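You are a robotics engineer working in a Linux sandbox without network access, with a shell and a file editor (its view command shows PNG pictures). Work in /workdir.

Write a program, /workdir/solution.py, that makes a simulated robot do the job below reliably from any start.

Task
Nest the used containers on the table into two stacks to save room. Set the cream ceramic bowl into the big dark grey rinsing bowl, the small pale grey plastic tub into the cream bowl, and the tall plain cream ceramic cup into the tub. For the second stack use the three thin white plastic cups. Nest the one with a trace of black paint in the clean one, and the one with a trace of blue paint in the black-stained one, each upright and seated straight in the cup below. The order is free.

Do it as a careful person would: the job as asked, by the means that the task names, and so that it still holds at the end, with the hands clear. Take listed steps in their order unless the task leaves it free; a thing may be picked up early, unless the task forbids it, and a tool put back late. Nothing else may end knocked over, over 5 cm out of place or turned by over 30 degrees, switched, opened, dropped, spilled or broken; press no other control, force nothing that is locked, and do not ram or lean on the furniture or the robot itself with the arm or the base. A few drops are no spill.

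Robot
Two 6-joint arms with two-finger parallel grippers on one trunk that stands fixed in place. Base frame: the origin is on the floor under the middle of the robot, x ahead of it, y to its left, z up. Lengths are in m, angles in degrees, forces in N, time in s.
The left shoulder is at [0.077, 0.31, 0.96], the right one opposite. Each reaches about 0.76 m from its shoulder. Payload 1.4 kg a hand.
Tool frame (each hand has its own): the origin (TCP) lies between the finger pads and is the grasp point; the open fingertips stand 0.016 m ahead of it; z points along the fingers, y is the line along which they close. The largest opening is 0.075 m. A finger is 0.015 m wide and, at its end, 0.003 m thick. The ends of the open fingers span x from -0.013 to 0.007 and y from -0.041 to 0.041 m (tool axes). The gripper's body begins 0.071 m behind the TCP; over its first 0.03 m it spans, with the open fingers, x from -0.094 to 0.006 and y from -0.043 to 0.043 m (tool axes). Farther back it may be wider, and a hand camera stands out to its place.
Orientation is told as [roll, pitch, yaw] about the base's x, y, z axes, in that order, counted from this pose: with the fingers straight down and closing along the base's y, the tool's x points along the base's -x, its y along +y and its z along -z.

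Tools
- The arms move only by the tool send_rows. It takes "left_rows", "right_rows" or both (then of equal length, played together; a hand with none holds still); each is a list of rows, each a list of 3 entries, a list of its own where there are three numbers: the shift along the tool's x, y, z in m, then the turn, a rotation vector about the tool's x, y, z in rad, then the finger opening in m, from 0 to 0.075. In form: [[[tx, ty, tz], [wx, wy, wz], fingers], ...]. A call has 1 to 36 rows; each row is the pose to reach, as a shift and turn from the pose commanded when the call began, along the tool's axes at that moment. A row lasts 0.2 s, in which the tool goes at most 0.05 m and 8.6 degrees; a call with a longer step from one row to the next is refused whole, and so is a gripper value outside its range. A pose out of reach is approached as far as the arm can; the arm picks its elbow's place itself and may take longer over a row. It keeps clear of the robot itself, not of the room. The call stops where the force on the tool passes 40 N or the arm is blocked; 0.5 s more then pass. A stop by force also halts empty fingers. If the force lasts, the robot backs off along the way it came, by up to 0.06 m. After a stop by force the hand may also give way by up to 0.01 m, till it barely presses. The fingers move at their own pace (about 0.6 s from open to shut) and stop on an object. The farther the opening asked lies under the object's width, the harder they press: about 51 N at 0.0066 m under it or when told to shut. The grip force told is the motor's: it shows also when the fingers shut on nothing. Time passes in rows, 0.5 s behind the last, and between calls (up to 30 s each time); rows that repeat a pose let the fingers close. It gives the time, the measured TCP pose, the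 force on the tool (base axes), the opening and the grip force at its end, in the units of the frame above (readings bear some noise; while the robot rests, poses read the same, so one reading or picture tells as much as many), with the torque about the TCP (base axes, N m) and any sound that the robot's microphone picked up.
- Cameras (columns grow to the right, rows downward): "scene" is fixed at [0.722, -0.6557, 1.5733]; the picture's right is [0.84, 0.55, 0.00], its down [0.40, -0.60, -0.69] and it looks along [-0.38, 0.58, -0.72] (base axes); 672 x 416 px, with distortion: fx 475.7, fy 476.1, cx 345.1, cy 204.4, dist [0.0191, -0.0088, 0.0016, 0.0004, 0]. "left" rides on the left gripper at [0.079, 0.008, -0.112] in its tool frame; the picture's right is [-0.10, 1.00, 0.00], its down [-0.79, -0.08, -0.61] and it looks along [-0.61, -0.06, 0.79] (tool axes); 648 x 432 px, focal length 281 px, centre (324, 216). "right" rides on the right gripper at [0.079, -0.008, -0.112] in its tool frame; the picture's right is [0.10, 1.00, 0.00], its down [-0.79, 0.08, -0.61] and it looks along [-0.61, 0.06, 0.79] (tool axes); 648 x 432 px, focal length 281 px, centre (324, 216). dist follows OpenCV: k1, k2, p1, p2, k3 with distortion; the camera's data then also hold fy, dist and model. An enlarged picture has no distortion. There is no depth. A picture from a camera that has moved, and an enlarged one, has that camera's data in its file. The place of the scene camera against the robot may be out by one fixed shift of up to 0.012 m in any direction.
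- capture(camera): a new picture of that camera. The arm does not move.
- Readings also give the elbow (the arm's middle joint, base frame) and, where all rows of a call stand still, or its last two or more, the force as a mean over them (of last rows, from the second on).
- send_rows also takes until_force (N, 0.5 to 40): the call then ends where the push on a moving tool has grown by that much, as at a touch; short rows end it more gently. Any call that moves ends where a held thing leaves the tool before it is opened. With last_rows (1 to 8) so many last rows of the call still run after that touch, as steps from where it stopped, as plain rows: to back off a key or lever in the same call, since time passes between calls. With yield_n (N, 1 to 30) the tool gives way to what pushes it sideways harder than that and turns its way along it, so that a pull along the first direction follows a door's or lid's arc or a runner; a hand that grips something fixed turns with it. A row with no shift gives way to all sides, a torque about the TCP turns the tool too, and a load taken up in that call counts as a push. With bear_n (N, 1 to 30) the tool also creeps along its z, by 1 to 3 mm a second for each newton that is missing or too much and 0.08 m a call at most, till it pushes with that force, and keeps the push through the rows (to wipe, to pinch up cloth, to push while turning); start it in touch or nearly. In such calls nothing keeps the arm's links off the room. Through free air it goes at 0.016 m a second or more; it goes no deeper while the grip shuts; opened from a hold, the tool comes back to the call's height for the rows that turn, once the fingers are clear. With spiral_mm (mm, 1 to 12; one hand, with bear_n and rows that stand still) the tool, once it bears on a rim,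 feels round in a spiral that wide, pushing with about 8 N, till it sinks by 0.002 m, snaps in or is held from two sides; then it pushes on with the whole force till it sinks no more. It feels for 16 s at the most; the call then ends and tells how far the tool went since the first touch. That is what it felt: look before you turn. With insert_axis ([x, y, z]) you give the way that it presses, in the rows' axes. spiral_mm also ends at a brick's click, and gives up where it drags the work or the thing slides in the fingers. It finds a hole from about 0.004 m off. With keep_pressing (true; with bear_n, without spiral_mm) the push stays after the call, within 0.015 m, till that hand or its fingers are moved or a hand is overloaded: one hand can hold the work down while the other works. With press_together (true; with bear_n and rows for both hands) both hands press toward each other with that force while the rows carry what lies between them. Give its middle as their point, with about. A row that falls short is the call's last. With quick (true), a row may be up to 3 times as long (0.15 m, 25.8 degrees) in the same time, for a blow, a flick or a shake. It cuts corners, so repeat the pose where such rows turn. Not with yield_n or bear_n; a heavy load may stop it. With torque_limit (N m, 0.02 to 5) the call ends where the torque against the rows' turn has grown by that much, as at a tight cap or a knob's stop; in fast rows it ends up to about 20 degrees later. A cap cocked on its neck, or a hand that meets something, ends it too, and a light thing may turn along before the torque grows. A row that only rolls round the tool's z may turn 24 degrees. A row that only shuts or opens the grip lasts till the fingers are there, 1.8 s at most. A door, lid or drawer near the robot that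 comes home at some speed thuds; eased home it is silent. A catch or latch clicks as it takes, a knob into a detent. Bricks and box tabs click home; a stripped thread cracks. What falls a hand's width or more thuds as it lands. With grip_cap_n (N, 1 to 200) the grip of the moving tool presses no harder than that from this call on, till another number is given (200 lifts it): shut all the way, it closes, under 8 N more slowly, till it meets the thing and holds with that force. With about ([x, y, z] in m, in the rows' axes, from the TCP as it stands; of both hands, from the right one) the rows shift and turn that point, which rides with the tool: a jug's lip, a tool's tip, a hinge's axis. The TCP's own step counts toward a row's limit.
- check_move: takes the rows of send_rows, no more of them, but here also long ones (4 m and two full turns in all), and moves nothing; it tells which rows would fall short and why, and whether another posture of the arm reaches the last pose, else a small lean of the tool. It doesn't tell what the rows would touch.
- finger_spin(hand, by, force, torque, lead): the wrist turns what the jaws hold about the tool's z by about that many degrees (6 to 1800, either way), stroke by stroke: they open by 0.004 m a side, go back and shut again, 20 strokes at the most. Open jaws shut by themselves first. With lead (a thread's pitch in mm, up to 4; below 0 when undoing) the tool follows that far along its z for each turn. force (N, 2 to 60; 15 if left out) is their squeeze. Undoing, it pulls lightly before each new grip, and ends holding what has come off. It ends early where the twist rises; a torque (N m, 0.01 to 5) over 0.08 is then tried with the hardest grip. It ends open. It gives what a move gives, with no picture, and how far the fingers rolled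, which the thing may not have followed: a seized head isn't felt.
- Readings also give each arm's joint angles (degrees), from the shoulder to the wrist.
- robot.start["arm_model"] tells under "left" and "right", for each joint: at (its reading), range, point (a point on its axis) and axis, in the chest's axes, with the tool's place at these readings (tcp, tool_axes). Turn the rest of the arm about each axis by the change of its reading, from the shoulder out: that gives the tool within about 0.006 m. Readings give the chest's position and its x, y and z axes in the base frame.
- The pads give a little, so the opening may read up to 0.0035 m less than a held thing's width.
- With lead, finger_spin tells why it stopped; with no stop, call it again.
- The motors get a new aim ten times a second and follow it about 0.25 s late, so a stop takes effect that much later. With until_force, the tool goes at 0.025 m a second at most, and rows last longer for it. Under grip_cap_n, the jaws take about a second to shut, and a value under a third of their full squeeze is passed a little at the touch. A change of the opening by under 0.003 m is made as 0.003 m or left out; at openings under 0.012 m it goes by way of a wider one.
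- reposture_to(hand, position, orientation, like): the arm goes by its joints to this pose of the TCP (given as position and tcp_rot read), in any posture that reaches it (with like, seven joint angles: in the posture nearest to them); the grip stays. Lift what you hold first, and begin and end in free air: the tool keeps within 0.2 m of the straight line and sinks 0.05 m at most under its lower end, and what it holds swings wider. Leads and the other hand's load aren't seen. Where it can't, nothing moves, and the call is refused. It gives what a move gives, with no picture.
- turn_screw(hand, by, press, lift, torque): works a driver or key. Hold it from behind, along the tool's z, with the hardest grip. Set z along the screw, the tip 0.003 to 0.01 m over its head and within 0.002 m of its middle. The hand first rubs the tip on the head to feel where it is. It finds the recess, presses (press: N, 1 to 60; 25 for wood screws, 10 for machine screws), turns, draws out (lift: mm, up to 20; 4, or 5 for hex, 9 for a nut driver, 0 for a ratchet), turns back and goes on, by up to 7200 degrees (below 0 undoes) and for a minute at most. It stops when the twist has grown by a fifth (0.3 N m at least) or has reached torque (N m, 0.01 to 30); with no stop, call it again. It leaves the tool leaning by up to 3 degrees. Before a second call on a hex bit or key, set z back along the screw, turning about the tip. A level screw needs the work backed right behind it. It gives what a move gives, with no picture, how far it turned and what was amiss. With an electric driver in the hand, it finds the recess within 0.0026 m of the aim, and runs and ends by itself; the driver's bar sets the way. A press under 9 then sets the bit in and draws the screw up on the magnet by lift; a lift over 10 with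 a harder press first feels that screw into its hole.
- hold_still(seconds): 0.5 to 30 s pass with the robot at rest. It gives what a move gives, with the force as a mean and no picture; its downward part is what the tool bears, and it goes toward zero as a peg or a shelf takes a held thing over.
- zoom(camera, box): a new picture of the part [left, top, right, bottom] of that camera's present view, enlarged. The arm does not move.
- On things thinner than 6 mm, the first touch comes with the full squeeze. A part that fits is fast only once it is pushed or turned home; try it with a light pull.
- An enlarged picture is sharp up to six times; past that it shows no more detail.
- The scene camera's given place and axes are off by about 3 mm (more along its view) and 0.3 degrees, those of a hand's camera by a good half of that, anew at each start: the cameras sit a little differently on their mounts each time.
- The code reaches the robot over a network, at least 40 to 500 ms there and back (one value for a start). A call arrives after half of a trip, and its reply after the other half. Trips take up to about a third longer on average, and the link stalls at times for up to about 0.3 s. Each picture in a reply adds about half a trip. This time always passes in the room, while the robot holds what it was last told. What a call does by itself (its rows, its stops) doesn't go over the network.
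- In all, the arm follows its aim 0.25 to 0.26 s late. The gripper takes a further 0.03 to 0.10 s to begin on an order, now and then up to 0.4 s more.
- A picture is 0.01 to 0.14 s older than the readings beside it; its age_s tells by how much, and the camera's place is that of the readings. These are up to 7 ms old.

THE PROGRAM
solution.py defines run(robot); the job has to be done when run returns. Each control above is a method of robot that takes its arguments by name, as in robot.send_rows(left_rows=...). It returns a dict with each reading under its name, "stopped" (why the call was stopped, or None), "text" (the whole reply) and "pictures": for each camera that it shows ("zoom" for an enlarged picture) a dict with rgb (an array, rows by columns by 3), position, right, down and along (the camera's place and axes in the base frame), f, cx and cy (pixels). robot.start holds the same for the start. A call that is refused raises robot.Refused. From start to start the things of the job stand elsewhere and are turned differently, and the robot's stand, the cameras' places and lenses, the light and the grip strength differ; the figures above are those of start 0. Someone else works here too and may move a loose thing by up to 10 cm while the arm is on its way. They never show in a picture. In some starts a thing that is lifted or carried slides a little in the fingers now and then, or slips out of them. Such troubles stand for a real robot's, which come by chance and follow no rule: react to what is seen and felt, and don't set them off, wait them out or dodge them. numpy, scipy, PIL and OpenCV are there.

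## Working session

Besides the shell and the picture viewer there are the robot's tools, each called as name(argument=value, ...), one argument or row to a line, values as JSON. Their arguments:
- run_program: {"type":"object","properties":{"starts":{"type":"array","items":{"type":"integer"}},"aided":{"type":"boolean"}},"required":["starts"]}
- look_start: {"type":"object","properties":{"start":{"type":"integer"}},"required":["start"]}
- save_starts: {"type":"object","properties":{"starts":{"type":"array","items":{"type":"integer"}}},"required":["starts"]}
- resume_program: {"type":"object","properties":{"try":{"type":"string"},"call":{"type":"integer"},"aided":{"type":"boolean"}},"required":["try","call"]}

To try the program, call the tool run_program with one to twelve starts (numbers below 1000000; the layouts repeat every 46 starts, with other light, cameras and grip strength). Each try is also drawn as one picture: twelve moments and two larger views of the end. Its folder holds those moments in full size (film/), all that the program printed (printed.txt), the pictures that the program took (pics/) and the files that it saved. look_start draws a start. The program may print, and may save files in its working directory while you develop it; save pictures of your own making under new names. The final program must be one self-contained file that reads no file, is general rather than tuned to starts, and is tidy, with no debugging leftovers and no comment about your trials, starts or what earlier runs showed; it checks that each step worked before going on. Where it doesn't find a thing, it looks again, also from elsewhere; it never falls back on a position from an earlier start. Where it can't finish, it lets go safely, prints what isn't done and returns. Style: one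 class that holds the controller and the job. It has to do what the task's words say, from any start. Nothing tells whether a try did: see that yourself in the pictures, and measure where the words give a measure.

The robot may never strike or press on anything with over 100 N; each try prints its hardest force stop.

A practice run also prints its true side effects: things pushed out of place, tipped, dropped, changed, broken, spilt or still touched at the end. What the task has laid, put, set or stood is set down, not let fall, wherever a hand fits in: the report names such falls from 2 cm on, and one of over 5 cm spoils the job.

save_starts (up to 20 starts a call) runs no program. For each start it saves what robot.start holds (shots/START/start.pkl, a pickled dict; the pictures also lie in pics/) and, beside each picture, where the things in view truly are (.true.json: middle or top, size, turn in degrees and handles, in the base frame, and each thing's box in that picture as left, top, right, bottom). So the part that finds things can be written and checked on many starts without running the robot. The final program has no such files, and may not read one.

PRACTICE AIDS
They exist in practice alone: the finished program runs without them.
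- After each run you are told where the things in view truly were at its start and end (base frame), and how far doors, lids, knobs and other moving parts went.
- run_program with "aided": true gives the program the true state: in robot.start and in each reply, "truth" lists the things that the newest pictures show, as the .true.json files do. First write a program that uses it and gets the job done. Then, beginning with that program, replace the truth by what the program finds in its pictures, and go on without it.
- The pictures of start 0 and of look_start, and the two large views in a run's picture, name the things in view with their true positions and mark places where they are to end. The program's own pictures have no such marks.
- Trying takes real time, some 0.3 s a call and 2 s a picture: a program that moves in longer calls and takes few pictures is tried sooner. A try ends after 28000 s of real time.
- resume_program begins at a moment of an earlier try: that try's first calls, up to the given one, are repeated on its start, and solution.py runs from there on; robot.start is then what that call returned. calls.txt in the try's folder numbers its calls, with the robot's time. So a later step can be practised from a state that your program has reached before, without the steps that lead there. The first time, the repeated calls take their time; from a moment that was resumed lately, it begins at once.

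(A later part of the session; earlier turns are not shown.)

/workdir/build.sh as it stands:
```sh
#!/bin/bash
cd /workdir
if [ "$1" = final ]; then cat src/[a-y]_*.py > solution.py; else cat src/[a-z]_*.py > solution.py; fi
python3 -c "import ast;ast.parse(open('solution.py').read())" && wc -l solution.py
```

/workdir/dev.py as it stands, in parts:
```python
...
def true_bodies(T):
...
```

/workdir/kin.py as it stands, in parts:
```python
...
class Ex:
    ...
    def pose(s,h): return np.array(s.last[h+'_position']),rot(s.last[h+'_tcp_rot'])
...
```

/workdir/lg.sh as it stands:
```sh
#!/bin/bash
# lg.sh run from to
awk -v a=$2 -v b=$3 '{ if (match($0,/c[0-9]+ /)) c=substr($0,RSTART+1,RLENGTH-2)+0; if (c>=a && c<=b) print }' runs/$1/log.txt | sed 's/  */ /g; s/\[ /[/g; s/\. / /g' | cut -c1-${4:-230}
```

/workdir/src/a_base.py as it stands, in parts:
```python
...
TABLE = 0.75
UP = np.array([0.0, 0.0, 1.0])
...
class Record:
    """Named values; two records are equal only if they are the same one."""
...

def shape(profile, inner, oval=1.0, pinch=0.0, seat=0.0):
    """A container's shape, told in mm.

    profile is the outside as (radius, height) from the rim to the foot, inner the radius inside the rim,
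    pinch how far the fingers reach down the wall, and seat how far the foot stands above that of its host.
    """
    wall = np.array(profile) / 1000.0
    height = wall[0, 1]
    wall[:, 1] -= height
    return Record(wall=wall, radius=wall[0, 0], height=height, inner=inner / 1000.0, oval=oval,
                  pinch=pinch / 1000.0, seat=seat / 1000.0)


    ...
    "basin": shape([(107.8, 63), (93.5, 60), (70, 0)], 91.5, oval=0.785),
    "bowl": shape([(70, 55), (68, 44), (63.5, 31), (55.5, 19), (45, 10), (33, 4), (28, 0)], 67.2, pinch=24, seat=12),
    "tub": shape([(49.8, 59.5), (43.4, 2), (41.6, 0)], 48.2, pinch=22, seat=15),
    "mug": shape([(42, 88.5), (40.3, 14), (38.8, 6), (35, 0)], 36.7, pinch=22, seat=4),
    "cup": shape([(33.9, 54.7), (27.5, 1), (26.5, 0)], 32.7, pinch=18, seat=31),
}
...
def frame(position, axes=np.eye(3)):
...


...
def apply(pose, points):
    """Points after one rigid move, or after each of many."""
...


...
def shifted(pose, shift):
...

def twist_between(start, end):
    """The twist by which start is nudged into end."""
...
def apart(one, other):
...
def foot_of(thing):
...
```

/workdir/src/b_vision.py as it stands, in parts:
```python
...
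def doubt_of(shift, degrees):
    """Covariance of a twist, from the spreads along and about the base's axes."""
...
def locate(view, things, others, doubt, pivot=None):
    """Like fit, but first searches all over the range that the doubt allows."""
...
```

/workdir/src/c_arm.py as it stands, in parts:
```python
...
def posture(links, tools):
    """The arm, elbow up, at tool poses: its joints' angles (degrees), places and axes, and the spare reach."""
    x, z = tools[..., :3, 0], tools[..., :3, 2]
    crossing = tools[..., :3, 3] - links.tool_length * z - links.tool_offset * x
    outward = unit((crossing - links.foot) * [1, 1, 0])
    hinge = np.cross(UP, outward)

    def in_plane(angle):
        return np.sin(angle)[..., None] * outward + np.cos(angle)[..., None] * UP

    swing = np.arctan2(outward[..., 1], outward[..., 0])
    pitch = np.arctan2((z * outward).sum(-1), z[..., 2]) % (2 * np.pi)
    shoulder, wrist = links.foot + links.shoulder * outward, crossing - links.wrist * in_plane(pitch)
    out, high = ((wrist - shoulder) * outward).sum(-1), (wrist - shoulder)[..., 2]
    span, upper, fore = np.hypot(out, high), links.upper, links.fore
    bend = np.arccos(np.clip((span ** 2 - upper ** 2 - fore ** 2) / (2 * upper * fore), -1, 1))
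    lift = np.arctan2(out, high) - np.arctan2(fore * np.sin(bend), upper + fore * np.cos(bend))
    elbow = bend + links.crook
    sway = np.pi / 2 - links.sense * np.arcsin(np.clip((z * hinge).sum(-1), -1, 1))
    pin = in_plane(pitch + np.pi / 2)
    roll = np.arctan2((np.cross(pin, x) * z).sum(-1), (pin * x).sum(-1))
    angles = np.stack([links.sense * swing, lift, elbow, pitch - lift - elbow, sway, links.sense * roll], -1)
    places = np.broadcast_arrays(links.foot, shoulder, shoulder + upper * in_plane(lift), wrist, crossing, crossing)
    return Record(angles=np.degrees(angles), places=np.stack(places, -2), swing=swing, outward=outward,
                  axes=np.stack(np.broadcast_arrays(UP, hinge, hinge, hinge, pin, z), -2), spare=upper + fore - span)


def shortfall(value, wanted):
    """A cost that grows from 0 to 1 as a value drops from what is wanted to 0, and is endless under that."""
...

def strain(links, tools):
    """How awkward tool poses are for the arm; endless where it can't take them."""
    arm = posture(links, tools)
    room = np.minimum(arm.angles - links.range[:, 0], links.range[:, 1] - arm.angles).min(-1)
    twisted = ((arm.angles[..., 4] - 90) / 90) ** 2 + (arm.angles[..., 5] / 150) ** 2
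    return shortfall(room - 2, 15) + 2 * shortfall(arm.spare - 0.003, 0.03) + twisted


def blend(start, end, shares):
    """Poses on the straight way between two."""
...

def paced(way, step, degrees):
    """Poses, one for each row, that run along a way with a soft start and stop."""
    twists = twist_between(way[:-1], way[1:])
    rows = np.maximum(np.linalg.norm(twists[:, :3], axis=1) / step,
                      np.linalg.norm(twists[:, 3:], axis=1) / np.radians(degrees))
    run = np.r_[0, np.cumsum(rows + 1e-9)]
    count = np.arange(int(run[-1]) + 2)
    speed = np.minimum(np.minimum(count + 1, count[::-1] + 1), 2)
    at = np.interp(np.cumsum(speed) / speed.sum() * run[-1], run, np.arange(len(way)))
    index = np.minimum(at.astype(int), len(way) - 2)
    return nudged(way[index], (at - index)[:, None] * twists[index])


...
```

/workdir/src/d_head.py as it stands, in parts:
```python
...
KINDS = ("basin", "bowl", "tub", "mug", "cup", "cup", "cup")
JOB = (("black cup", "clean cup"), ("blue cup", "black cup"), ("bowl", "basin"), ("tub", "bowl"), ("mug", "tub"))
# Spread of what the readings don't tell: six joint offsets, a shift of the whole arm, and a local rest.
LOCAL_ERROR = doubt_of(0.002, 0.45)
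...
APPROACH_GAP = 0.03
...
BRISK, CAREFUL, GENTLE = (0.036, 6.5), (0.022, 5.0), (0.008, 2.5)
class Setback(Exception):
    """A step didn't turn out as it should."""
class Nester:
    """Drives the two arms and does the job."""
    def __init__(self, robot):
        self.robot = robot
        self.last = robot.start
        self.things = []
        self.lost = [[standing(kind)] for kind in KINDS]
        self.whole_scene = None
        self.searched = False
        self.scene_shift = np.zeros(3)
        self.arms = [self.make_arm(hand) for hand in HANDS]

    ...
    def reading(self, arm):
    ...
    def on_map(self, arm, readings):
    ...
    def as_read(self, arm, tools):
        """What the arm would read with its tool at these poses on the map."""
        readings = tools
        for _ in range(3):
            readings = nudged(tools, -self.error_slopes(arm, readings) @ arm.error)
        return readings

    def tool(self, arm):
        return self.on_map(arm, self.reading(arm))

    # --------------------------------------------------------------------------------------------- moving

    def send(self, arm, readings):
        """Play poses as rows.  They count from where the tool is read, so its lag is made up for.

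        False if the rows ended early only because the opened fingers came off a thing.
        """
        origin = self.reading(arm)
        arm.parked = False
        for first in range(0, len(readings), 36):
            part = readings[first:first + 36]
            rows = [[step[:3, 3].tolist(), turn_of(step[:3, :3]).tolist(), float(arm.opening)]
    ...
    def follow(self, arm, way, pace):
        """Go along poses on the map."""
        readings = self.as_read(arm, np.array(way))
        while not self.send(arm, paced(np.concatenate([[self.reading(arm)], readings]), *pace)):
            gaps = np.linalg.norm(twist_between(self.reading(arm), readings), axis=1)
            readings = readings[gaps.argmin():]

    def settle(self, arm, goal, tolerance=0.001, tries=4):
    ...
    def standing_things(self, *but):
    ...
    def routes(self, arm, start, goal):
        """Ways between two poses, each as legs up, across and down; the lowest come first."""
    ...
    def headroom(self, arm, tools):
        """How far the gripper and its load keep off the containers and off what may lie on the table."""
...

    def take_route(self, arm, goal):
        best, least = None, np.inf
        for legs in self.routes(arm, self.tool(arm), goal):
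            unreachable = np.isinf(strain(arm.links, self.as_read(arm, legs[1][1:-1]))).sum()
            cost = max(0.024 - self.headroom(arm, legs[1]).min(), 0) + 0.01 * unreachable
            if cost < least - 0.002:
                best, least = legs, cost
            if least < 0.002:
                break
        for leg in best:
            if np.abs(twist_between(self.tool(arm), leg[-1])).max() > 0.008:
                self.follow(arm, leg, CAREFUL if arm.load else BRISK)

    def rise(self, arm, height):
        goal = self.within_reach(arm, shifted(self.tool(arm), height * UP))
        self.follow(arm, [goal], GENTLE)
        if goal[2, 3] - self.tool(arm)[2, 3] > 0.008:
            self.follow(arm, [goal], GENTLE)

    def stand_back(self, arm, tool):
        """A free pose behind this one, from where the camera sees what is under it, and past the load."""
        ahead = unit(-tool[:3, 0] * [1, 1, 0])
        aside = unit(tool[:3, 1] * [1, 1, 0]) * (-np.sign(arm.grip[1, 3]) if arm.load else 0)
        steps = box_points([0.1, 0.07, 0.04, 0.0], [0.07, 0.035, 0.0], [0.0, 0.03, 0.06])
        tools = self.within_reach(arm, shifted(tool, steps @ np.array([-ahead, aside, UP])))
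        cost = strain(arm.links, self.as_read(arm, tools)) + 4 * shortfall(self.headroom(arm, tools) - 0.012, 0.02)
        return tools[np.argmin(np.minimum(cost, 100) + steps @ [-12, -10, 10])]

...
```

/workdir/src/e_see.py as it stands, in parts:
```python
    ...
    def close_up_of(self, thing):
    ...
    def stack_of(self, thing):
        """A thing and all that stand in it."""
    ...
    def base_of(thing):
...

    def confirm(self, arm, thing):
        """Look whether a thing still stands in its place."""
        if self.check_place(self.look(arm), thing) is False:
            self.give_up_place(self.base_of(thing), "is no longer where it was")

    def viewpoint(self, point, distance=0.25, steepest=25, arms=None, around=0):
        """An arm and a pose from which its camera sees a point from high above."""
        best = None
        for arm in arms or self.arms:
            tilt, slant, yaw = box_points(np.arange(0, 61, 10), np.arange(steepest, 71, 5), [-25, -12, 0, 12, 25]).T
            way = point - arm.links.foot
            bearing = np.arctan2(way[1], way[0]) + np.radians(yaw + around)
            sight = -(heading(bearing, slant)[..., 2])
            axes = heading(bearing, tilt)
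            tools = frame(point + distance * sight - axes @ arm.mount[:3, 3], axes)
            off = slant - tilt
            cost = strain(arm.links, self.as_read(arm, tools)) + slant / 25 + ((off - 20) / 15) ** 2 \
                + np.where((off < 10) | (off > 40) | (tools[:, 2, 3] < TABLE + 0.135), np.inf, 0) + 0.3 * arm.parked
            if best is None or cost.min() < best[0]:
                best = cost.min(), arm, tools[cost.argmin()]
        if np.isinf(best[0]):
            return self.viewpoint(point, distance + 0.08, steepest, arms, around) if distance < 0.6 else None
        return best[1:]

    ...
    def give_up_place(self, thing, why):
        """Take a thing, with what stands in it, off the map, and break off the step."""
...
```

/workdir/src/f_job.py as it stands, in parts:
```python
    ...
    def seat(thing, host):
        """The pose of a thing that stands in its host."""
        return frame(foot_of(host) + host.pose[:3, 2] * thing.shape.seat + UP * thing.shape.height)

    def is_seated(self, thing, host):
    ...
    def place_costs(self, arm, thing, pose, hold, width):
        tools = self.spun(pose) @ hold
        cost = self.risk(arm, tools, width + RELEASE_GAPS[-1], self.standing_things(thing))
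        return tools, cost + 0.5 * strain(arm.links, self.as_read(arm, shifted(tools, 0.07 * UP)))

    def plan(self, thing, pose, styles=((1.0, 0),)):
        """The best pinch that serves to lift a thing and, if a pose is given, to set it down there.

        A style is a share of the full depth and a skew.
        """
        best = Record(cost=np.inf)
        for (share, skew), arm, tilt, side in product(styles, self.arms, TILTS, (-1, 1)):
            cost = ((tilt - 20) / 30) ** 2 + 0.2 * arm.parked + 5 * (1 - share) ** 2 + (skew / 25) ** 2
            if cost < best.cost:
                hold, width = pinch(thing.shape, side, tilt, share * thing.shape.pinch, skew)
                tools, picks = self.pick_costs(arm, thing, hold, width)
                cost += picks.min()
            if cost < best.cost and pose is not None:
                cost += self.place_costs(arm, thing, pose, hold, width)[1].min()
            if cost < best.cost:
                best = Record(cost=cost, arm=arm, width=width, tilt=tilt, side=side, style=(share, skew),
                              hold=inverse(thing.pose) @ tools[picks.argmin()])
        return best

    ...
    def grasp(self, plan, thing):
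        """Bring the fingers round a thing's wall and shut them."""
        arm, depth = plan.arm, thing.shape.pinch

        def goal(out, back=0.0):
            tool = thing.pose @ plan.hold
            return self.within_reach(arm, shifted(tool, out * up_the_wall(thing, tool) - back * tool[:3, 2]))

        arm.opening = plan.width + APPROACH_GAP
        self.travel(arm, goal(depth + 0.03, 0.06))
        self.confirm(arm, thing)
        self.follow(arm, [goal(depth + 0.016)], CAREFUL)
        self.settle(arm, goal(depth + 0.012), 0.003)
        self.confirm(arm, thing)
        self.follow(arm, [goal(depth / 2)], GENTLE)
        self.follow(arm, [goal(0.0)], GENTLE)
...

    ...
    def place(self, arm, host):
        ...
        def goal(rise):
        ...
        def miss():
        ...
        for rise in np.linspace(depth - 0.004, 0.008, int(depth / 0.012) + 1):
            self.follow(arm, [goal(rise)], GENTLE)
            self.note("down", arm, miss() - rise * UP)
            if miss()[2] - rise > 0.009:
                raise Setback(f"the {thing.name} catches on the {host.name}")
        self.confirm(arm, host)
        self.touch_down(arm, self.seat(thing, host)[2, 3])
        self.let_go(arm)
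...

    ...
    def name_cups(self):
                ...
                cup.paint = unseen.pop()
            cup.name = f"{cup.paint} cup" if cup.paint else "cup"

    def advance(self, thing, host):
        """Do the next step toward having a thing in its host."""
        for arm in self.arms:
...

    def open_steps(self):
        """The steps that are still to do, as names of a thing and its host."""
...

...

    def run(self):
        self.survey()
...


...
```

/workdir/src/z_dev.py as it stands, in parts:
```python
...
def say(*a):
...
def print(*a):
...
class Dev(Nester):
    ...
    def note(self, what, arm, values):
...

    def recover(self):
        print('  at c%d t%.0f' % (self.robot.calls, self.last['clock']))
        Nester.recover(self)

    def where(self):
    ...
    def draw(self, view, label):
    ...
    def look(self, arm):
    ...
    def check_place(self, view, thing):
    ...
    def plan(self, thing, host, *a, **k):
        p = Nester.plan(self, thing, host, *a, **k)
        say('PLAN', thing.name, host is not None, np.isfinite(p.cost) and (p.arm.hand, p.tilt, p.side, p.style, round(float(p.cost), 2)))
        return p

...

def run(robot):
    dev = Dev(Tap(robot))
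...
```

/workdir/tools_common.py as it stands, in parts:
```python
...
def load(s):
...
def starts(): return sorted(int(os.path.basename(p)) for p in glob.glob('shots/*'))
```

```bash
cd /workdir && ./lg.sh 012_start8 85 260 200
```

```text
c86 t122 l look_at:997 sup0.62/511 d[-0.2 -1.2 -0.7] [0.1 0.1 0.1] w74.9 g0 F[3 -2 2.] 
 c86 seat [-0.4 -0.6 32.8 1.2 65.4] F [3 -2 2.]
PLAN bowl True ('left', 20, 1, (1.0, 0), 1.41)
c89 t129 l grasp:1199 sup0.57/162 d[0.9 -3.1 2.9] [-0 -0.7 -0.2] w34.3 g0 F[9 1 2.] 
 place bowl True 0.56/163 [0.1 0.1 -0.1]
c92 t132 l grasp:1202 sup0.51/144 d[-0.2 0.1 1.7] [-0.1 -0.1 0 ] w34.3 g0 F[-7 -2 2.] 
 place bowl True 0.52/144 [0.2 0 -0.2]
c95 t136 l grasp:1206 sup0.45/145 d[-0.9 3.2 -0.2] [-0.3 -0 0.1] w34.3 g0 F[-8 -1 1.] 
 place bowl True 0.46/145 [0.2 -0 -0 ]
 c95 grasp [-3.2 3.1 1.1] F [-8 -1 1.]
c99 t142 l advance:1404 sup0.00/0 d[0 -0 -0.] [0 0 -0.] w3.5 g54 F[8 1 -2.] | grip0.55/120 [-10.4 6 1.1] [-3.2 2.8 -5.5] lean5.6 z0.7706 bowl@[697 384.] z0.767 t5 y13
c103 t149 l place:1256 sup0.65/118 d[-1.4 -0.6 2.4] [0.5 0.5 0.7] w3.5 g54 F[-2 -0 -3.] | grip0.51/119 [-0.2 0.4 -0.4] [-0.2 -0.2 -0.3] lean0.9 z0.8446 bowl@[555 103.] z0.842 t2 y-31
 place basin True 0.81/46 [0.1 0.1 -0.6]
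c106 t153 l place:1259 sup0.66/125 d[-0.1 -1.1 0.5] [-0.2 -0 -0.2] w3.5 g54 F[-2 0 -2.] | grip0.54/117 [-0.9 0.4 -0.4] [-0.9 -1.4 -0.1] lean1.5 z0.8271 bowl@[556 98.] z0.824 t2 y-32
 place basin True 0.79/48 [-0 -0 -0.3]
 c107 entry [0.7 -0.3 55.5] F [-2 -1 1.]
 c108 down [-0.8 0.5 -0.6] F [0 -1 -1.]
 c109 down [2.2 -0.9 0.8] F [-0 -0 -0.]
 c110 down [-0.5 -0.1 -0.5] F [0 -0 -2.]
 c111 down [1.2 0 1.3] F [-0 -0 -1.]
 c112 down [0.5 -0.1 -0.4] F [-3 0 -0.]
c113 t162 l place:1270 sup0.53/99 d[0.4 0.4 -1 ] [-0.3 -0.5 -0.1] w3.5 g54 F[-3 0 -0.] | grip0.63/90 [-0.1 -0.8 1 ] [0.2 -0 0.1] lean0.9 z0.7670 bowl@[555 100.] z0.766 t1 y-32
 place basin True 0.62/61 [-0.1 -0.1 -0.4]
 c114 touch [2.9 3.3] F [-0 0 -0.]
 c115 touch [2.4 0.9] F [-5 0 1.]
 c116 touch [0.2 0.7] F [-1 -0 0.]
c120 t172 l place:1274 sup0.59/490 d[0.2 -1.3 -0.9] [-0.1 -0.6 -0.3] w21.5 g0 F[6 -2 0.] basin@[553 103.] z0.750 t0 y128 bowl@[556 99.] z0.760 t2 y-32
 c120 seat [-5.6 -2.5 11.7 2.1 68.2] F [6 -2 0.]
PLAN tub True ('left', 55, -1, (1.0, 0), 4.71)
c124 t178 l grasp:1199 sup0.67/372 d[-3 2.8 -2.2] [0.4 0.2 0.3] w36.7 g0 F[5 -1 2.] 
 place tub True 0.72/141 [0.5 -0.3 -0.3]
c127 t182 l grasp:1202 sup0.55/219 d[-1.3 3.4 -2.1] [-0.1 -0.1 -0.2] w36.7 g0 F[-13 4 2.] 
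 place tub True 0.57/155 [2.4 -2.5 -0.7]
c131 t186 l grasp:1206 sup0.64/138 d[-1.4 -0.3 -0.4] [-0.2 0 0.1] w36.7 g0 F[-1 0 1.] 
 place tub True 0.61/77 [0.1 -0 0 ]
 c131 grasp [-0.3 -1.1 0.7] F [-1 0 1.]
c135 t192 l advance:1404 sup0.64/71 d[-2.2 0.4 -3.4] [-0.1 0.5 0.2] w6.6 g54 F[4 -1 -1.] | grip0.62/64 [-1.5 0.6 2 ] [0.9 0.2 1.5] lean0.3 z0.7833 tub@[761 150.] z0.788 t3 y-136
c139 t200 l place:1254 sup0.61/517 d[3.3 -0.9 0.4] [-0.3 -1.2 -0.5] w6.6 g54 F[1 -1 -0.] | grip0.64/62 [-0 -1.5 -4.1] [0.4 -2.9 -2.1] lean5.1 z0.8805 tub@[444 117.] z0.884 t4 y-136
 place bowl True 0.60/68 [2.2 -1 -1 ]
c141 t203 l place:1256 sup0.64/302 d[0.5 -0.6 0.4] [-0.1 -0.4 -0.2] w6.6 g54 F[-8 3 -0.] | grip0.61/62 [0 -0.1 0 ] [0.9 -0.2 0.9] lean0.5 z0.8397 tub@[553 102.] z0.842 t1 y-135
 place bowl True 0.61/77 [-0.1 0 0.1]
c144 t206 l place:1259 sup0.64/248 d[0.1 -0.1 0.2] [0 0.1 0 ] w6.2 g54 F[-0 -1 2.] | grip0.63/62 [0 -0 -0.1] [-0.6 -0.1 -0.3] lean0.5 z0.8312 tub@[560 100.] z0.833 t1 y-135
 place bowl True 0.58/79 [1.6 0.3 -0.5]
 c145 entry [-0.7 1.4 44.3] F [-0 -1 2.]
 c146 down [0.8 1.1 0 ] F [0 -2 2.]
 c147 down [0.9 0.1 0.3] F [2 -0 2.]
 c148 down [-0.2 -0.5 -0.2] F [-0 -0 2.]
 c149 down [-0.1 -0.4 1 ] F [0 0 1.]
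c150 t214 l place:1270 sup0.42/170 d[2.1 1.1 0.2] [0.1 -0.2 0.2] w6.2 g54 F[0 0 1.] | grip0.80/30 [-1.4 1.6 1.8] [0.4 -0 0.7] lean0.9 z0.7834 tub@[560 103.] z0.785 t1 y-135
 place bowl True 0.46/124 [-0.2 -2.5 -0.5]
 c151 touch [3.8 6.1] F [-2 1 3.]
 c152 touch [1.5 4.6] F [-2 2 3.]
 c153 touch [0.4 4.2] F [-1 1 5.]
 c154 touch [0.5 3.7] F [-2 1 4.]
c158 t225 l place:1274 sup0.49/563 d[0.1 -1.4 0.9] [0.4 -0.3 -0.7] w32.4 g0 F[5 -3 -1.] basin@[556 103.] z0.750 t0 y126 bowl@[560 99.] z0.760 t2 y-33 tub@[561 101.] z0.776 t6 y-135
 c158 seat [6.9 8.1 17.3 6.9 67.3] F [5 -3 -1.]
PLAN mug True ('right', 55, 1, (1.0, 0), 1.64)
c163 t238 r tie:1011 sup0.63/680 d[8.1 7.7 -0.4] [0.3 -3.6 2.9] w74.9 g0 F[-6 -5 -4.] 
PLAN mug True ('right', 55, 1, (1.0, 0), 1.45)
c166 t243 r grasp:1199 sup0.63/263 d[-1.7 4 0.3] [-0.1 0 -1.4] w42.1 g0 F[3 2 2.] 
 place mug True 0.82/126 [1.1 0.1 -0.6]
c169 t246 r grasp:1202 sup0.53/248 d[-0.5 -1.3 0.4] [0.1 -0.1 -0.3] w42.1 g0 F[-6 -2 1.] 
 place mug True 0.63/151 [0.1 -0 0 ]
c172 t250 r grasp:1206 sup0.64/107 d[0.1 0 -1.3] [-0.1 -0 -0.1] w42.1 g0 F[-4 -1 1.] 
 place mug True 0.71/63 [0 0 -1.4]
 c172 grasp [-0.1 -0.5 -0.6] F [-4 -1 1.]
c176 t256 r advance:1404 sup0.47/112 d[0.5 1 1 ] [-0.1 -0.3 0.2] w8.6 g54 F[1 0 -5.] | grip0.76/54 [-1.4 -2.7 2.4] [-0.6 -2.3 -1.2] lean0.5 z0.7737 mug@[647 -134.] z0.773 t1 y59
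c180 t264 r place:1254 sup0.55/61 d[-0.7 -3.9 -1.6] [-0.5 0.5 -0.6] w8.6 g54 F[1 1 -5.] | grip0.74/54 [0 -0.4 0.6] [-0.3 0.4 0.4] lean1.7 z0.8600 mug@[455 54.] z0.861 t2 y94
 place tub True 0.55/62 [0.3 0.2 -0.2]
c183 t268 r place:1256 sup0.00/0 d[0 0 0.] [0 -0 0.] w8.6 g54 F[7 6 1.] | grip0.77/54 [-1.5 -0.1 -1.1] [-0 -0.3 -0.1] lean0.5 z0.8698 mug@[568 105.] z0.867 t1 y95
 place tub None 0.00/0 [0 0 0.]
c186 t271 r place:1259 sup0.59/46 d[-0.9 -1.7 -2.4] [-0.3 0.2 0 ] w8.6 g54 F[1 0 -0.] | grip0.71/55 [-0.1 -0.2 0.2] [-0.1 0.1 0.2] lean0.6 z0.8441 mug@[568 103.] z0.844 t0 y95
 place tub True 0.60/46 [1.1 0.8 -0.3]
 c189 entry [1.3 -0.2 54.7] F [12 10 -1.]
 c190 down [-2.2 -1.2 -3.3] F [6 4 -1.]
 c191 down [-0.2 -1.3 4.1] F [4 2 -1.]
 c192 down [3.1 2.6 8.4] F [6 5 -0.]
 c193 down [1.7 1.6 6.4] F [0 -0 -1.]
 c194 down [0.4 1.1 -0.8] F [-6 -4 -1.]
c195 t282 r place:1270 sup0.51/193 d[-3.2 -3.8 -0.8] [0.5 -0 -0 ] w8.6 g54 F[-6 -4 -1.] | grip0.60/39 [0.1 -0.3 0.8] [-0.2 0.6 0.1] lean0.6 z0.7861 mug@[571 104.] z0.787 t1 y95 basin@[558 104.] z0.750
 place tub True 0.51/194 [-1.6 -0.1 0.6]
 c196 touch [0.5 5.3] F [-1 -0 2.]
 c197 touch [-0.3 5.6] F [1 -0 -0.]
 c198 touch [1.1 4.5] F [-5 -4 1.]
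c202 t291 r place:1274 sup0.31/169 d[0 0 0.] [-0 -0 0.] w34.3 g0 F[4 4 0.] mug@[563 103.] z0.778 t10 y91 basin@[560 105.] z0.750 t0 y126 bowl@[563 101.] z0.760 t3 y-32 tub@[567 104.] z0.775 t10 y-137
 c202 seat [2.3 4.9 -2.7 6.9 53 ] F [1 -1 -0.]
 place mug True 0.41/449 [-1.3 3.7 0.8]
 c205 seat [0.1 2.7 1 9.3 84.9] F [-1 -1 -0.]
c208 t306 l look_at:997 sup0.54/517 d[-0.3 2.9 -0.4] [-0.4 0.1 1.2] w74.9 g0 F[7 -2 3.] 
 c208 seat [0.8 1.2 0.2 9.2 75.7] F [7 -2 3.]
c211 t310 l look_at:997 sup0.57/446 d[0.1 -0.8 -0.3] [0 -0.2 0.2] w74.9 g0 F[-10 5 -3.] 
 c211 seat [0.9 1.1 0.1 9.2 77 ] F [-10 5 -3.]
Setback: the mug doesn't sit straight.
 at c211 t310
PLAN mug True ('left', 30, -1, (1.0, 0), 0.34)
c214 t314 l grasp:1199 sup0.63/474 d[0.3 2.7 -0.8] [0.1 0.1 0.3] w37.8 g0 F[4 -2 -0.] 
 place mug True 0.80/147 [0.2 -0.1 -0.2]
c217 t317 l grasp:1202 sup0.56/303 d[-0.8 -1.2 0.5] [-0.3 0.4 -0.1] w37.8 g0 F[-6 4 0.] 
 place mug True 0.75/137 [0 -0 -0.1]
c221 t323 l grasp:1206 sup0.44/337 d[0.1 0.7 -0.3] [-0.1 -0.1 0 ] w37.8 g0 F[-6 3 -1.] 
 place mug True 0.70/116 [0.2 -0 0 ]
 c221 grasp [3.2 -0.2 1.8] F [-6 3 -1.]
c225 t329 l advance:1404 sup0.33/256 d[0 -0 0.] [0 -0 -0.] w7.0 g54 F[1 0 -4.] | grip0.57/111 [-1.9 1.4 1 ] [-0 1.2 0.5] lean7.7 z0.8081 mug@[561 105.] z0.808 t8 y87 basin@[562 105.] z0.750 t0 y126 bo
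c229 t334 l place:1256 sup0.56/213 d[-0.6 -2 -4.5] [0.1 0.1 0.2] w7.0 g54 F[3 -2 0.] | grip0.62/127 [0.2 -0.1 0.2] [-0.6 0.5 -1.3] lean0.6 z0.8628 mug@[570 102.] z0.868 t1 y84
 place tub True 0.59/96 [1.2 -0.5 -0.8]
c232 t337 l place:1259 sup0.54/228 d[-0.2 0.4 -0.8] [0 0 0.] w7.0 g54 F[5 -3 -1.] | grip0.62/127 [0 0.1 0.1] [-0.3 0.1 -0.7] lean0.2 z0.8437 mug@[570 104.] z0.848 t1 y84
 place tub True 0.57/117 [0.4 -0.2 -0.3]
 c233 entry [0.1 0 61.9] F [6 -4 -1.]
 c234 down [0.3 -0.2 1.5] F [6 -4 -0.]
 c235 down [1.7 -0.3 4.2] F [3 -3 -1.]
 c236 down [0.3 0.2 5 ] F [-2 1 -1.]
 c237 down [8.1 -3 9 ] F [1 0 1.]
 c238 down [-4.6 1 -4.5] F [-1 0 -1.]
c239 t346 l place:1270 sup0.44/266 d[-1.2 -2.2 -0 ] [-0 -0.5 0.5] w7.0 g54 F[-1 0 -1.] | grip0.67/102 [-0.2 0 -0 ] [-0.2 -0.5 -0.1] lean0.1 z0.7842 mug@[568 105.] z0.789 t0 y84 basin@[565 106.] z0.750
 place tub True 0.49/204 [0.4 0.4 -1.3]
 c240 touch [3.1 2.5] F [-2 1 -1.]
 c241 touch [2.4 0.1] F [-2 1 -1.]
 c242 touch [2.5 -2.4] F [-0 -0 0.]
 c243 touch [2.3 -4.6] F [1 0 0.]
c247 t357 l place:1274 sup0.58/504 d[1.3 1.6 0.7] [0 0.1 -0.1] w33.1 g0 F[3 -2 -1.] mug@[567 104.] z0.778 t2 y84
 c247 seat [-3.6 1.9 -0.1 1.3 79.2] F [3 -2 -1.]
 place mug True 0.45/452 [-1.2 2.7 2.5]
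 c252 seat [-3.4 0.4 1.4 2 85.8] F [1 4 2.]
 place blue cup True 0.70/353 [-1.5 1.7 0.7]
 c253 seat [1 -0.8 33.8 0.3 87.6] F [1 4 2.]
END [('mug', 2.0), ('blue', 0.3), ('bowl', 3.0), ('black', 1.4), ('tub', 7.2)] truth [('bowl', 3), ('tub', 2), ('mug', 2), ('black', 1)]
END t367 calls 253 cpu 51
```

```bash
cd /workdir && python3 - <<'E'
import re
def sub(f,a,b,n=1):
    s=open(f).read(); assert s.count(a)>=1,(f,a); 
    if n==1: assert s.count(a)==1,(f,a,s.count(a))
    open(f,'w').write(s.replace(a,b))
sub('src/c_arm.py','''    return Record(angles=np.degrees(angles), places=np.stack(places, -2), swing=swing, outward=outward,
                  axes=np.stack(np.broadcast_arrays(UP, hinge, hinge, hinge, pin, z), -2), spare=upper + fore - span)
''','''    axes = np.broadcast_arrays(UP, hinge, hinge, hinge, pin, z)
    return Record(angles=np.degrees(angles), places=np.stack(places, -2), axes=np.stack(axes, -2), swing=swing,
                  outward=outward, spare=upper + fore - span)
''')
sub('src/c_arm.py','''def strain(links, tools):
    """How awkward tool poses are for the arm; endless where it can't take them."""
    arm = posture(links, tools)
    room = np.minimum(arm.angles - links.range[:, 0], links.range[:, 1] - arm.angles).min(-1)
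    twisted = ((arm.angles[..., 4] - 90) / 90) ** 2 + (arm.angles[..., 5] / 150) ** 2
    return shortfall(room - 2, 15) + 2 * shortfall(arm.spare - 0.003, 0.03) + twisted


''','')
sub('src/c_arm.py','''def paced(way, step, degrees):
    """Poses, one for each row, that run along a way with a soft start and stop."""
    twists = twist_between(way[:-1], way[1:])
    rows = np.maximum(np.linalg.norm(twists[:, :3], axis=1) / step,
                      np.linalg.norm(twists[:, 3:], axis=1) / np.radians(degrees))
    run''','''def paced(way, spare, step, degrees):
    """Poses, one for each row, that run along a way with a soft start and stop.

    spare is the reach that is left at each pose: near full stretch the elbow has to swing far for a short
    step, and the hand keeps to its way only if it goes slowly there.
    """
    twists = twist_between(way[:-1], way[1:])
    rows = np.max([np.linalg.norm(twists[:, :3], axis=1) / step,
                   np.linalg.norm(twists[:, 3:], axis=1) / np.radians(degrees),
                   np.abs(np.diff(3.2 / np.sqrt(np.maximum(spare, 0.008))))], 0)
    run''')
sub('src/d_head.py','''        readings = self.as_read(arm, np.array(way))
        while not self.send(arm, paced(np.concatenate([[self.reading(arm)], readings]), *pace)):
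            gaps = np.linalg.norm(twist_between(self.reading(arm), readings), axis=1)
            readings = readings[gaps.argmin():]
''','''        way = [self.tool(arm), *way]
        way = np.concatenate([blend(one, other, np.arange(1, 6) / 5) for one, other in zip(way, way[1:])])
        while True:
            way = np.concatenate([[self.tool(arm)], way])
            if self.send(arm, paced(self.as_read(arm, way), self.spare_reach(arm, way), *pace)):
                return
            way = way[np.linalg.norm(twist_between(self.tool(arm), way), axis=1).argmin():]
''')
sub('src/d_head.py','''        for _ in range(3):
            joints = posture(arm.links, self.as_read(arm, tools))
            tools = shifted(tools, joints.outward * np.minimum(joints.spare - 0.006, 0)[..., None])
        return tools
''','''        for _ in range(3):
            lacking = np.maximum(0.006 - self.spare_reach(arm, tools), 0)
            tools = shifted(tools, -lacking[..., None] * posture(arm.links, tools).outward)
        return tools
''')
sub('src/d_head.py','''    def tool(self, arm):
        return self.on_map(arm, self.reading(arm))
''','''    def tool(self, arm):
        return self.on_map(arm, self.reading(arm))

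    def spare_reach(self, arm, tools):
        """The reach that is left at poses, both as the arm reads them and as it stands."""
        return np.minimum(posture(arm.links, self.as_read(arm, tools)).spare, posture(arm.links, tools).spare - 0.005)

    def strain(self, arm, tools):
        """How awkward poses are for an arm; endless where it can't take them."""
        angles = posture(arm.links, np.array([tools, self.as_read(arm, tools)])).angles
        room = np.minimum(angles - arm.links.range[:, 0], arm.links.range[:, 1] - angles).min((0, -1))
        twisted = ((angles[0, ..., 4] - 90) / 90) ** 2 + (angles[0, ..., 5] / 150) ** 2
        return shortfall(room - 2, 15) + 2 * shortfall(self.spare_reach(arm, tools) - 0.003, 0.03) + twisted
''')
for f in ('src/d_head.py','src/e_see.py','src/f_job.py'):
    s=open(f).read()
    s=s.replace("strain(arm.links, self.as_read(arm, legs[1][1:-1]))","self.strain(arm, legs[1][1:-1])")
    s=s.replace("strain(arm.links, self.as_read(arm, tools))","self.strain(arm, tools)")
    s=s.replace("strain(arm.links, self.as_read(arm, shifted(tools, 0.07 * UP)))","self.strain(arm, shifted(tools, 0.07 * UP))")
    open(f,'w').write(s)
E
grep -n "strain" src/*.py
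cat > offline_plan.py <<'E'
exec(open('/workdir/dev.py').read())
class Fake:
    def __init__(s,d): s.start=d
ROLE={'blank bowl':'bowl','grey rinsing bowl':'basin','shard tub':'tub','blank cup':'mug','black paint cup':'black cup','mixing cup':'clean cup','blue paint cup':'blue cup'}
f=lambda p:'NONE' if np.isinf(p.cost) else '%s%d %s%.1f'%(p.arm.hand[0],p.tilt,p.style if p.style!=(1,0) else '',p.cost)
j4=float(sys.argv[1]); off=float(sys.argv[2])/1000; order=JOB if sys.argv[3]=='a' else JOB[2:]+JOB[:2]
for s in (list(map(int,sys.argv[4:])) or starts()):
    d,T=load(s); n=Nester(Fake(d)); B={ROLE[k]:v for k,v in true_bodies(T).items()}; n.things=list(B.values()); n.lost=[]
    for a in n.arms: a.error[3]=np.radians(j4); a.error[6]=0.00367*j4+off
    for b in B.values(): b.pose=shifted(b.pose,np.array([off,0,0]))
    out=[]; t0=time.time()
    for g,h in order:
        p=n.plan(B[g],n.seat(B[g],B[h]))
        out.append('%s:%s'%(g[:4],f(p)))
        if p.cost>5: out[-1]+=' @%s FETCH '%np.round(B[g].pose[:2,3],2)+f(n.plan(B[g],None,list(product((1.0, 0.7, 0.5), (0, 15, 30, 45)))))
        B[g].pose=n.seat(B[g],B[h]); B[g].host=B[h]
    print(s,' | '.join(out),round(time.time()-t0,1),flush=True)
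E
(python3 offline_plan.py 0 0 b > /tmp/p0.txt &  python3 offline_plan.py -6 0 b > /tmp/p1.txt; wait); cat /tmp/p0.txt; echo; cat /tmp/p1.txt
```

```text
src/d_head.py:83:    def strain(self, arm, tools):
src/d_head.py:183:            unreachable = np.isinf(self.strain(arm, legs[1][1:-1])).sum()
src/d_head.py:205:        cost = self.strain(arm, tools) + 4 * shortfall(self.headroom(arm, tools) - 0.012, 0.02)
src/e_see.py:125:            cost = self.strain(arm, tools) + slant / 25 + ((off - 20) / 15) ** 2 \
src/f_job.py:5:        """The cost of tool poses: strain on the arm, and nearness of the gripper to things and to the table."""
src/f_job.py:6:        cost = self.strain(arm, tools)
src/f_job.py:40:        return tools, cost + 0.5 * self.strain(arm, shifted(tools, 0.07 * UP))
0 bowl:l20 1.1 | tub:l20 0.2 | mug:r60 1.9 | blac:r20 0.0 | blue:r20 0.0 1.6
1 bowl:l20 1.1 | tub:l20 0.2 | mug:r60 2.0 | blac:r20 0.0 | blue:r20 0.0 1.6
2 bowl:l20 1.2 | tub:l20 0.2 | mug:r55 1.6 | blac:r20 0.0 | blue:r20 0.0 1.5
3 bowl:l20 1.2 | tub:l20 0.2 | mug:r50 1.2 | blac:r20 0.0 | blue:r20 0.1 1.4
4 bowl:l20 1.1 | tub:l20 0.2 | mug:r40 0.6 | blac:r20 0.0 | blue:r20 0.0 1.7
5 bowl:l20 1.1 | tub:l20 0.2 | mug:r60 3.6 | blac:r20 0.0 | blue:r20 0.0 1.7
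6 bowl:l20 1.2 | tub:l65 13.5 @[0.76 0.16] FETCH l55 (0.7, 15)5.2 | mug:r50 1.2 | blac:r20 0.0 | blue:r20 0.0 6.1
7 bowl:l20 1.1 | tub:l20 0.2 | mug:NONE @[ 0.79 -0.23] FETCH r65 (0.5, 15)5.0 | blac:r20 0.0 | blue:r20 0.0 5.9
8 bowl:l30 1.7 | tub:l65 13.2 @[0.76 0.16] FETCH l60 (0.5, 15)5.4 | mug:r50 1.2 | blac:r20 0.0 | blue:r20 0.0 6.0
9 bowl:l20 1.1 | tub:l20 0.2 | mug:r60 3.0 | blac:r30 0.1 | blue:r30 0.1 1.9
10 bowl:l20 1.1 | tub:l20 0.2 | mug:r65 6.0 @[ 0.71 -0.02] FETCH r65 (0.7, 15)4.1 | blac:r20 0.0 | blue:r20 0.0 5.5
11 bowl:r20 1.1 | tub:r20 0.2 | mug:r50 1.1 | blac:r20 0.0 | blue:r20 0.0 1.7
12 bowl:l20 1.1 | tub:l20 0.2 | mug:r60 3.0 | blac:r20 0.0 | blue:r20 0.0 1.6
13 bowl:l20 1.1 | tub:l20 0.2 | mug:r60 3.5 | blac:r20 0.0 | blue:r20 0.0 1.5
14 bowl:l20 1.1 | tub:l30 0.3 | mug:r60 3.8 | blac:r40 0.5 | blue:r40 0.5 2.0
15 bowl:l20 1.1 | tub:l30 0.3 | mug:r50 1.4 | blac:r20 0.0 | blue:r20 0.0 1.5
16 bowl:l20 1.2 | tub:l20 0.2 | mug:r40 0.6 | blac:r20 0.0 | blue:r20 0.0 1.4
17 bowl:l30 1.5 | tub:l40 0.7 | mug:r50 1.8 | blac:r20 0.0 | blue:r20 0.0 1.6
18 bowl:l20 1.1 | tub:l20 0.2 | mug:r50 1.2 | blac:r20 0.0 | blue:r20 0.0 1.6
19 bowl:l20 1.2 | tub:l30 0.3 | mug:r60 3.4 | blac:r20 0.0 | blue:r20 0.0 1.7

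0 bowl:l20 1.1 | tub:l20 0.2 | mug:r60 2.5 | blac:r20 0.0 | blue:r20 0.0 1.6
1 bowl:l20 1.1 | tub:l20 0.2 | mug:r60 2.7 | blac:r20 0.0 | blue:r20 0.0 1.6
2 bowl:l20 1.2 | tub:l20 0.3 | mug:r60 2.0 | blac:r20 0.0 | blue:r20 0.0 1.5
3 bowl:l20 1.2 | tub:l20 0.3 | mug:r50 1.8 | blac:r20 0.1 | blue:r30 0.1 1.5
4 bowl:l20 1.1 | tub:l20 0.2 | mug:r40 0.9 | blac:r20 0.0 | blue:r20 0.0 1.7
5 bowl:l20 1.1 | tub:l30 0.3 | mug:r65 5.2 @[ 0.68 -0.02] FETCH r65 (0.7, 0)4.6 | blac:r20 0.0 | blue:r20 0.1 6.0
6 bowl:l20 1.4 | tub:NONE @[0.76 0.16] FETCH l60 (0.5, 15)7.7 | mug:r55 1.5 | blac:r20 0.0 | blue:r20 0.0 6.7
7 bowl:l20 1.1 | tub:l30 0.3 | mug:NONE @[ 0.79 -0.23] FETCH r70 (0.5, 30)7.4 | blac:r20 0.0 | blue:r20 0.0 6.3
8 bowl:l30 2.3 | tub:NONE @[0.76 0.16] FETCH l55 (0.5, 30)7.5 | mug:r50 1.5 | blac:r20 0.0 | blue:r20 0.0 6.3
9 bowl:l20 1.1 | tub:l20 0.2 | mug:r70 6.2 @[ 0.75 -0.17] FETCH r65 (0.7, 15)3.6 | blac:r30 0.1 | blue:r30 0.2 5.3
10 bowl:l20 1.1 | tub:l30 0.3 | mug:r70 9.8 @[ 0.71 -0.02] FETCH r65 (0.5, 15)5.4 | blac:r20 0.0 | blue:r20 0.0 5.9
11 bowl:r20 1.1 | tub:r20 0.2 | mug:r50 1.3 | blac:r20 0.0 | blue:r20 0.0 1.7
12 bowl:l20 1.1 | tub:l20 0.2 | mug:r65 5.2 @[ 0.7  -0.02] FETCH r65 (0.7, 15)3.5 | blac:r20 0.0 | blue:r20 0.0 4.8
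13 bowl:l20 1.1 | tub:l20 0.2 | mug:r70 6.7 @[ 0.72 -0.05] FETCH r65 (0.7, 15)3.8 | blac:r20 0.0 | blue:r20 0.0 5.0
14 bowl:l20 1.1 | tub:l30 0.3 | mug:r65 6.2 @[ 0.7  -0.02] FETCH r60 (0.7, 15)4.5 | blac:r40 0.5 | blue:r40 0.5 5.8
15 bowl:l20 1.1 | tub:l30 0.3 | mug:r55 1.8 | blac:r20 0.0 | blue:r20 0.0 1.4
16 bowl:l20 1.2 | tub:l20 0.2 | mug:r40 0.6 | blac:r20 0.0 | blue:r20 0.0 1.3
17 bowl:l30 1.5 | tub:l40 0.8 | mug:r55 3.8 | blac:r20 0.1 | blue:r30 0.1 1.6
18 bowl:l20 1.1 | tub:l20 0.2 | mug:r50 1.3 | blac:r20 0.0 | blue:r20 0.0 1.5
19 bowl:l20 1.3 | tub:l30 0.4 | mug:r70 7.0 @[ 0.76 -0.2 ] FETCH r65 (0.7, 15)3.9 | blac:r20 0.0 | blue:r30 0.1 5.0
```

```bash
cd /workdir && cat > edit.py <<'E'
def sub(f,a,b,n=1):
    f='/workdir/src/'+f
    s=open(f).read(); assert s.count(a)>=1,(f,a)
    if n==1: assert s.count(a)==1,(f,a,s.count(a))
    open(f,'w').write(s.replace(a,b))
def between(f,a,b,new):
    f='/workdir/src/'+f
    s=open(f).read(); assert s.count(a)==1,(f,a,s.count(a)); i=s.index(a); j=s.index(b,i+1) if b else len(s)
    open(f,'w').write(s[:i]+new+s[j:])
E
python3 - <<'E'
from edit import *
sub('a_base.py','def shape(profile, inner, oval=1.0, pinch=0.0, seat=0.0):','def shape(profile, inner, oval=1.0, pinch=0.0, seat=0.0, hub=0.0):')
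sub('a_base.py','''    pinch how far the fingers reach down the wall, and seat how far the foot stands above that of its host.
''','''    pinch how far the fingers reach down the wall, and seat how far the foot stands above that of its host.
    hub is the height, on its axis, of the point on which a guest has to be centred to stand upright.
''')
sub('a_base.py','pinch=pinch / 1000.0, seat=seat / 1000.0)','pinch=pinch / 1000.0, seat=seat / 1000.0, hub=hub / 1000.0)')
sub('a_base.py','''    "bowl": shape([(70, 55), (68, 44), (63.5, 31), (55.5, 19), (45, 10), (33, 4), (28, 0)], 67.2, pinch=24, seat=12),
    "tub": shape([(49.8, 59.5), (43.4, 2), (41.6, 0)], 48.2, pinch=22, seat=15),
''','''    "bowl": shape([(70, 55), (68, 44), (63.5, 31), (55.5, 19), (45, 10), (33, 4), (28, 0)], 67.2,
                  pinch=24, seat=12, hub=70),
    "tub": shape([(49.8, 59.5), (43.4, 2), (41.6, 0)], 48.2, pinch=22, seat=15, hub=20),
''')
sub('a_base.py','32.7, pinch=18, seat=31)','32.7, pinch=18, seat=31, hub=40)')
sub('f_job.py','''        return frame(foot_of(host) + host.pose[:3, 2] * thing.shape.seat + UP * thing.shape.height)
''','''        foot = foot_of(host)
        hub = foot + host.shape.hub * host.pose[:3, 2]
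        return frame([hub[0], hub[1], foot[2] + thing.shape.seat + thing.shape.height])
''')
sub('d_head.py','''JOB = (("black cup", "clean cup"), ("blue cup", "black cup"), ("bowl", "basin"), ("tub", "bowl"), ("mug", "tub"))''',
'''JOB = (("bowl", "basin"), ("tub", "bowl"), ("mug", "tub"), ("black cup", "clean cup"), ("blue cup", "black cup"))''')
sub('d_head.py','''        self.searched = False
''','''        self.searched = False
        self.tried = Counter()
''')
between('e_see.py','    def confirm(self, arm, thing):','    def viewpoint(','''    def confirm(self, arm, thing):
        """Look whether a thing still stands in its place; the scene camera helps where the hand's is in doubt."""
        seen = self.check_place(self.look(arm), thing)
        if seen:
            return
        view = self.close_up_of(self.base_of(thing))
        in_scene = self.check_place(view, thing) if view else None
        if seen is False and in_scene is not False:
            self.last = self.robot.hold_still(seconds=1.0)
            arm.doubt[9:, 9:] += 4 * LOCAL_ERROR
            seen = self.check_place(self.look(arm), thing)
        if seen is False and in_scene:
            raise Setback(f"the {arm.hand} hand's camera can't make out the {thing.name}")
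        if not seen and False in (seen, in_scene):
            self.give_up_place(self.base_of(thing), "is no longer where it was")

''')
sub('f_job.py','''            cost = ((tilt - 20) / 30) ** 2 + 0.2 * arm.parked + 5 * (1 - share) ** 2 + (skew / 25) ** 2
''','''            choice = (thing, arm, tilt, side)
            cost = ((tilt - 20) / 30) ** 2 + 0.2 * arm.parked + 5 * (1 - share) ** 2 + (skew / 25) ** 2 \\
                + 0.5 * self.tried[choice] ** 2
''')
sub('f_job.py','width=width, tilt=tilt, side=side, style=(share, skew),','width=width, choice=choice, style=(share, skew),')
sub('f_job.py','''        arm.opening = plan.width + APPROACH_GAP
        self.travel''','''        self.tried[plan.choice] += 1
        arm.opening = plan.width + APPROACH_GAP
        self.travel''')
sub('z_dev.py','(p.arm.hand, p.tilt, p.side, p.style,','(p.arm.hand, *p.choice[2:], p.style,')
sub('f_job.py','''            self.follow(arm, [goal(rise)], GENTLE)
            self.note("down", arm, miss() - rise * UP)
            if miss()[2] - rise > 0.009:
                raise Setback(f"the {thing.name} catches on the {host.name}")
        self.confirm(arm, host)
''','''            for _ in range(3):
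                self.follow(arm, [goal(rise)], GENTLE)
                self.note("down", arm, miss() - rise * UP)
                if miss()[2] - rise < 0.008:
                    break
            else:
                raise Setback(f"the {thing.name} catches on the {host.name}")
        self.look(arm)
''')
between('f_job.py','    def run(self):','def run(robot):','''    def next_step(self, failures):
        """A thing and its host that are ready to be joined; None if there is no such pair."""
        named, steps = {thing.name: thing for thing in self.things}, self.open_steps()
        return next(((named[guest], named[host]) for guest, host in steps if guest in named and host in named
                     and failures[named[guest]] < 6 and all(host != other for other, _ in steps)), None)

    def attempt(self, action, *arguments):
        """Do something that may go wrong; tell whether it went well."""
        try:
            action(*arguments)
            return True
        except (Setback, self.robot.Refused) as trouble:
            print(f"Setback: {trouble}.")
            return False

    def run(self):
        self.attempt(self.survey)
        failures = Counter()
        while sum(failures.values()) < 25:
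            step = self.next_step(failures)
            if self.lost and not self.searched:
                topic, done = "search", self.attempt(self.find_lost)
            elif any(thing.name == "cup" for thing in self.things) and failures["naming"] < 2:
                topic, done = "naming", self.attempt(self.name_cups)
            elif step:
                topic, done = step[0], self.attempt(self.advance, *step)
            elif self.attempt(self.final_check):
                break
            else:
                topic, done = "check", False
            if not done:
                failures[topic] += 1
                for arm in self.arms:
                    self.attempt(self.recover, arm)
        for arm in self.arms:
            if arm.load and not self.attempt(self.put_down, arm):
                self.attempt(self.put_down, arm) if arm.load else None
            if not arm.parked:
                self.attempt(self.park, arm)
        for guest, host in self.open_steps():
            print(f"Not done: the {guest} isn't in the {host}.")


''')
between('f_job.py','    def recover(self):','    def open_steps','''    def recover(self, arm):
        """After a setback: take a hand straight up, out of what it may be in."""
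        lowest = foot_of(arm.load)[2] if arm.load else self.tool(arm)[2, 3] - 0.02
        tops = [t.pose[2, 3] for t in self.standing_things() + sum(self.lost, [])
                if np.linalg.norm((t.pose - self.tool(arm))[:2, 3]) < t.shape.radius + 0.1]
        wanted = max(tops, default=TABLE) + 0.025 - lowest
        if wanted > 0.005:
            self.rise(arm, wanted)

''')
sub('f_job.py','''            cup.name = f"{cup.paint} cup" if cup.paint else "cup"
''','''            cup.name = f"{cup.paint} cup" if cup.paint else "cup"
        if not all(cup.paint for cup in cups):
            raise Setback("the plastic cups can't be told apart")
''')
sub('z_dev.py','''    def recover(self):
        print('  at c%d t%.0f' % (self.robot.calls, self.last['clock']))
        Nester.recover(self)
''','''    def recover(self, arm):
        if arm.hand == 'left':
            print('  at c%d t%.0f' % (self.robot.calls, self.last['clock']))
        Nester.recover(self, arm)

    def touch_down(self, arm, height):
        thing = arm.load
        host = min(self.standing_things(), key=lambda t: apart(t, thing) - 0.01 * t.pose[2, 3])
        view = self.close_up_of(thing)
        if view and apart(host, thing) < 0.03:
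            a = locate(view, [thing], self.things, doubt_of([0.004, 0.004, 0.0015], [2, 2, 0.1]))
            b = locate(view, self.stack_of(self.base_of(host)), self.things, doubt_of([0.004, 0.004, 0.0015], [0.3, 0.3, 2]))
            mid = lambda t, m=np.eye(4): apply(m @ t.pose, -UP * t.shape.height / 2)[:2] * 1000
            T = self.robot.truth
            tr = np.array(T[thing.name][1]['centre'][:2]) * 1000 - np.array(T[host.name][1]['centre'][:2]) * 1000 if thing.name in T and host.name in T else None
            say('   REL', thing.name, 'hand', mid(thing) - mid(host), 'scene', mid(thing, a.move) - mid(host, b.move), '%.2f/%d %.2f/%d' % (a.support, a.count, b.support, b.count), 'truth', tr)
            self.draw(view, 'rel')
        Nester.touch_down(self, arm, height)
''')
# whole route is checked
between('d_head.py','    def take_route(self, arm, goal):','    def rise(','''    def take_route(self, arm, goal):
        best, least = None, np.inf
        for legs in self.routes(arm, self.tool(arm), goal):
            unreachable = np.isinf(self.strain(arm, legs[1][1:-1])).sum()
            cost = max(0.028 - self.headroom(arm, legs[1]).min(), 0) + 0.01 * unreachable
            if cost < least - 0.002:
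                best, least = legs, cost
            if least < 0.002:
                break
        for leg in best:
            if np.abs(twist_between(self.tool(arm), leg[-1])).max() > 0.008:
                self.follow(arm, leg, CAREFUL if arm.load else BRISK)

''')
E
sed -i 's/p.tilt/p.choice[2]/' offline_plan.py; ./build.sh
```

```text
1664 solution.py
```

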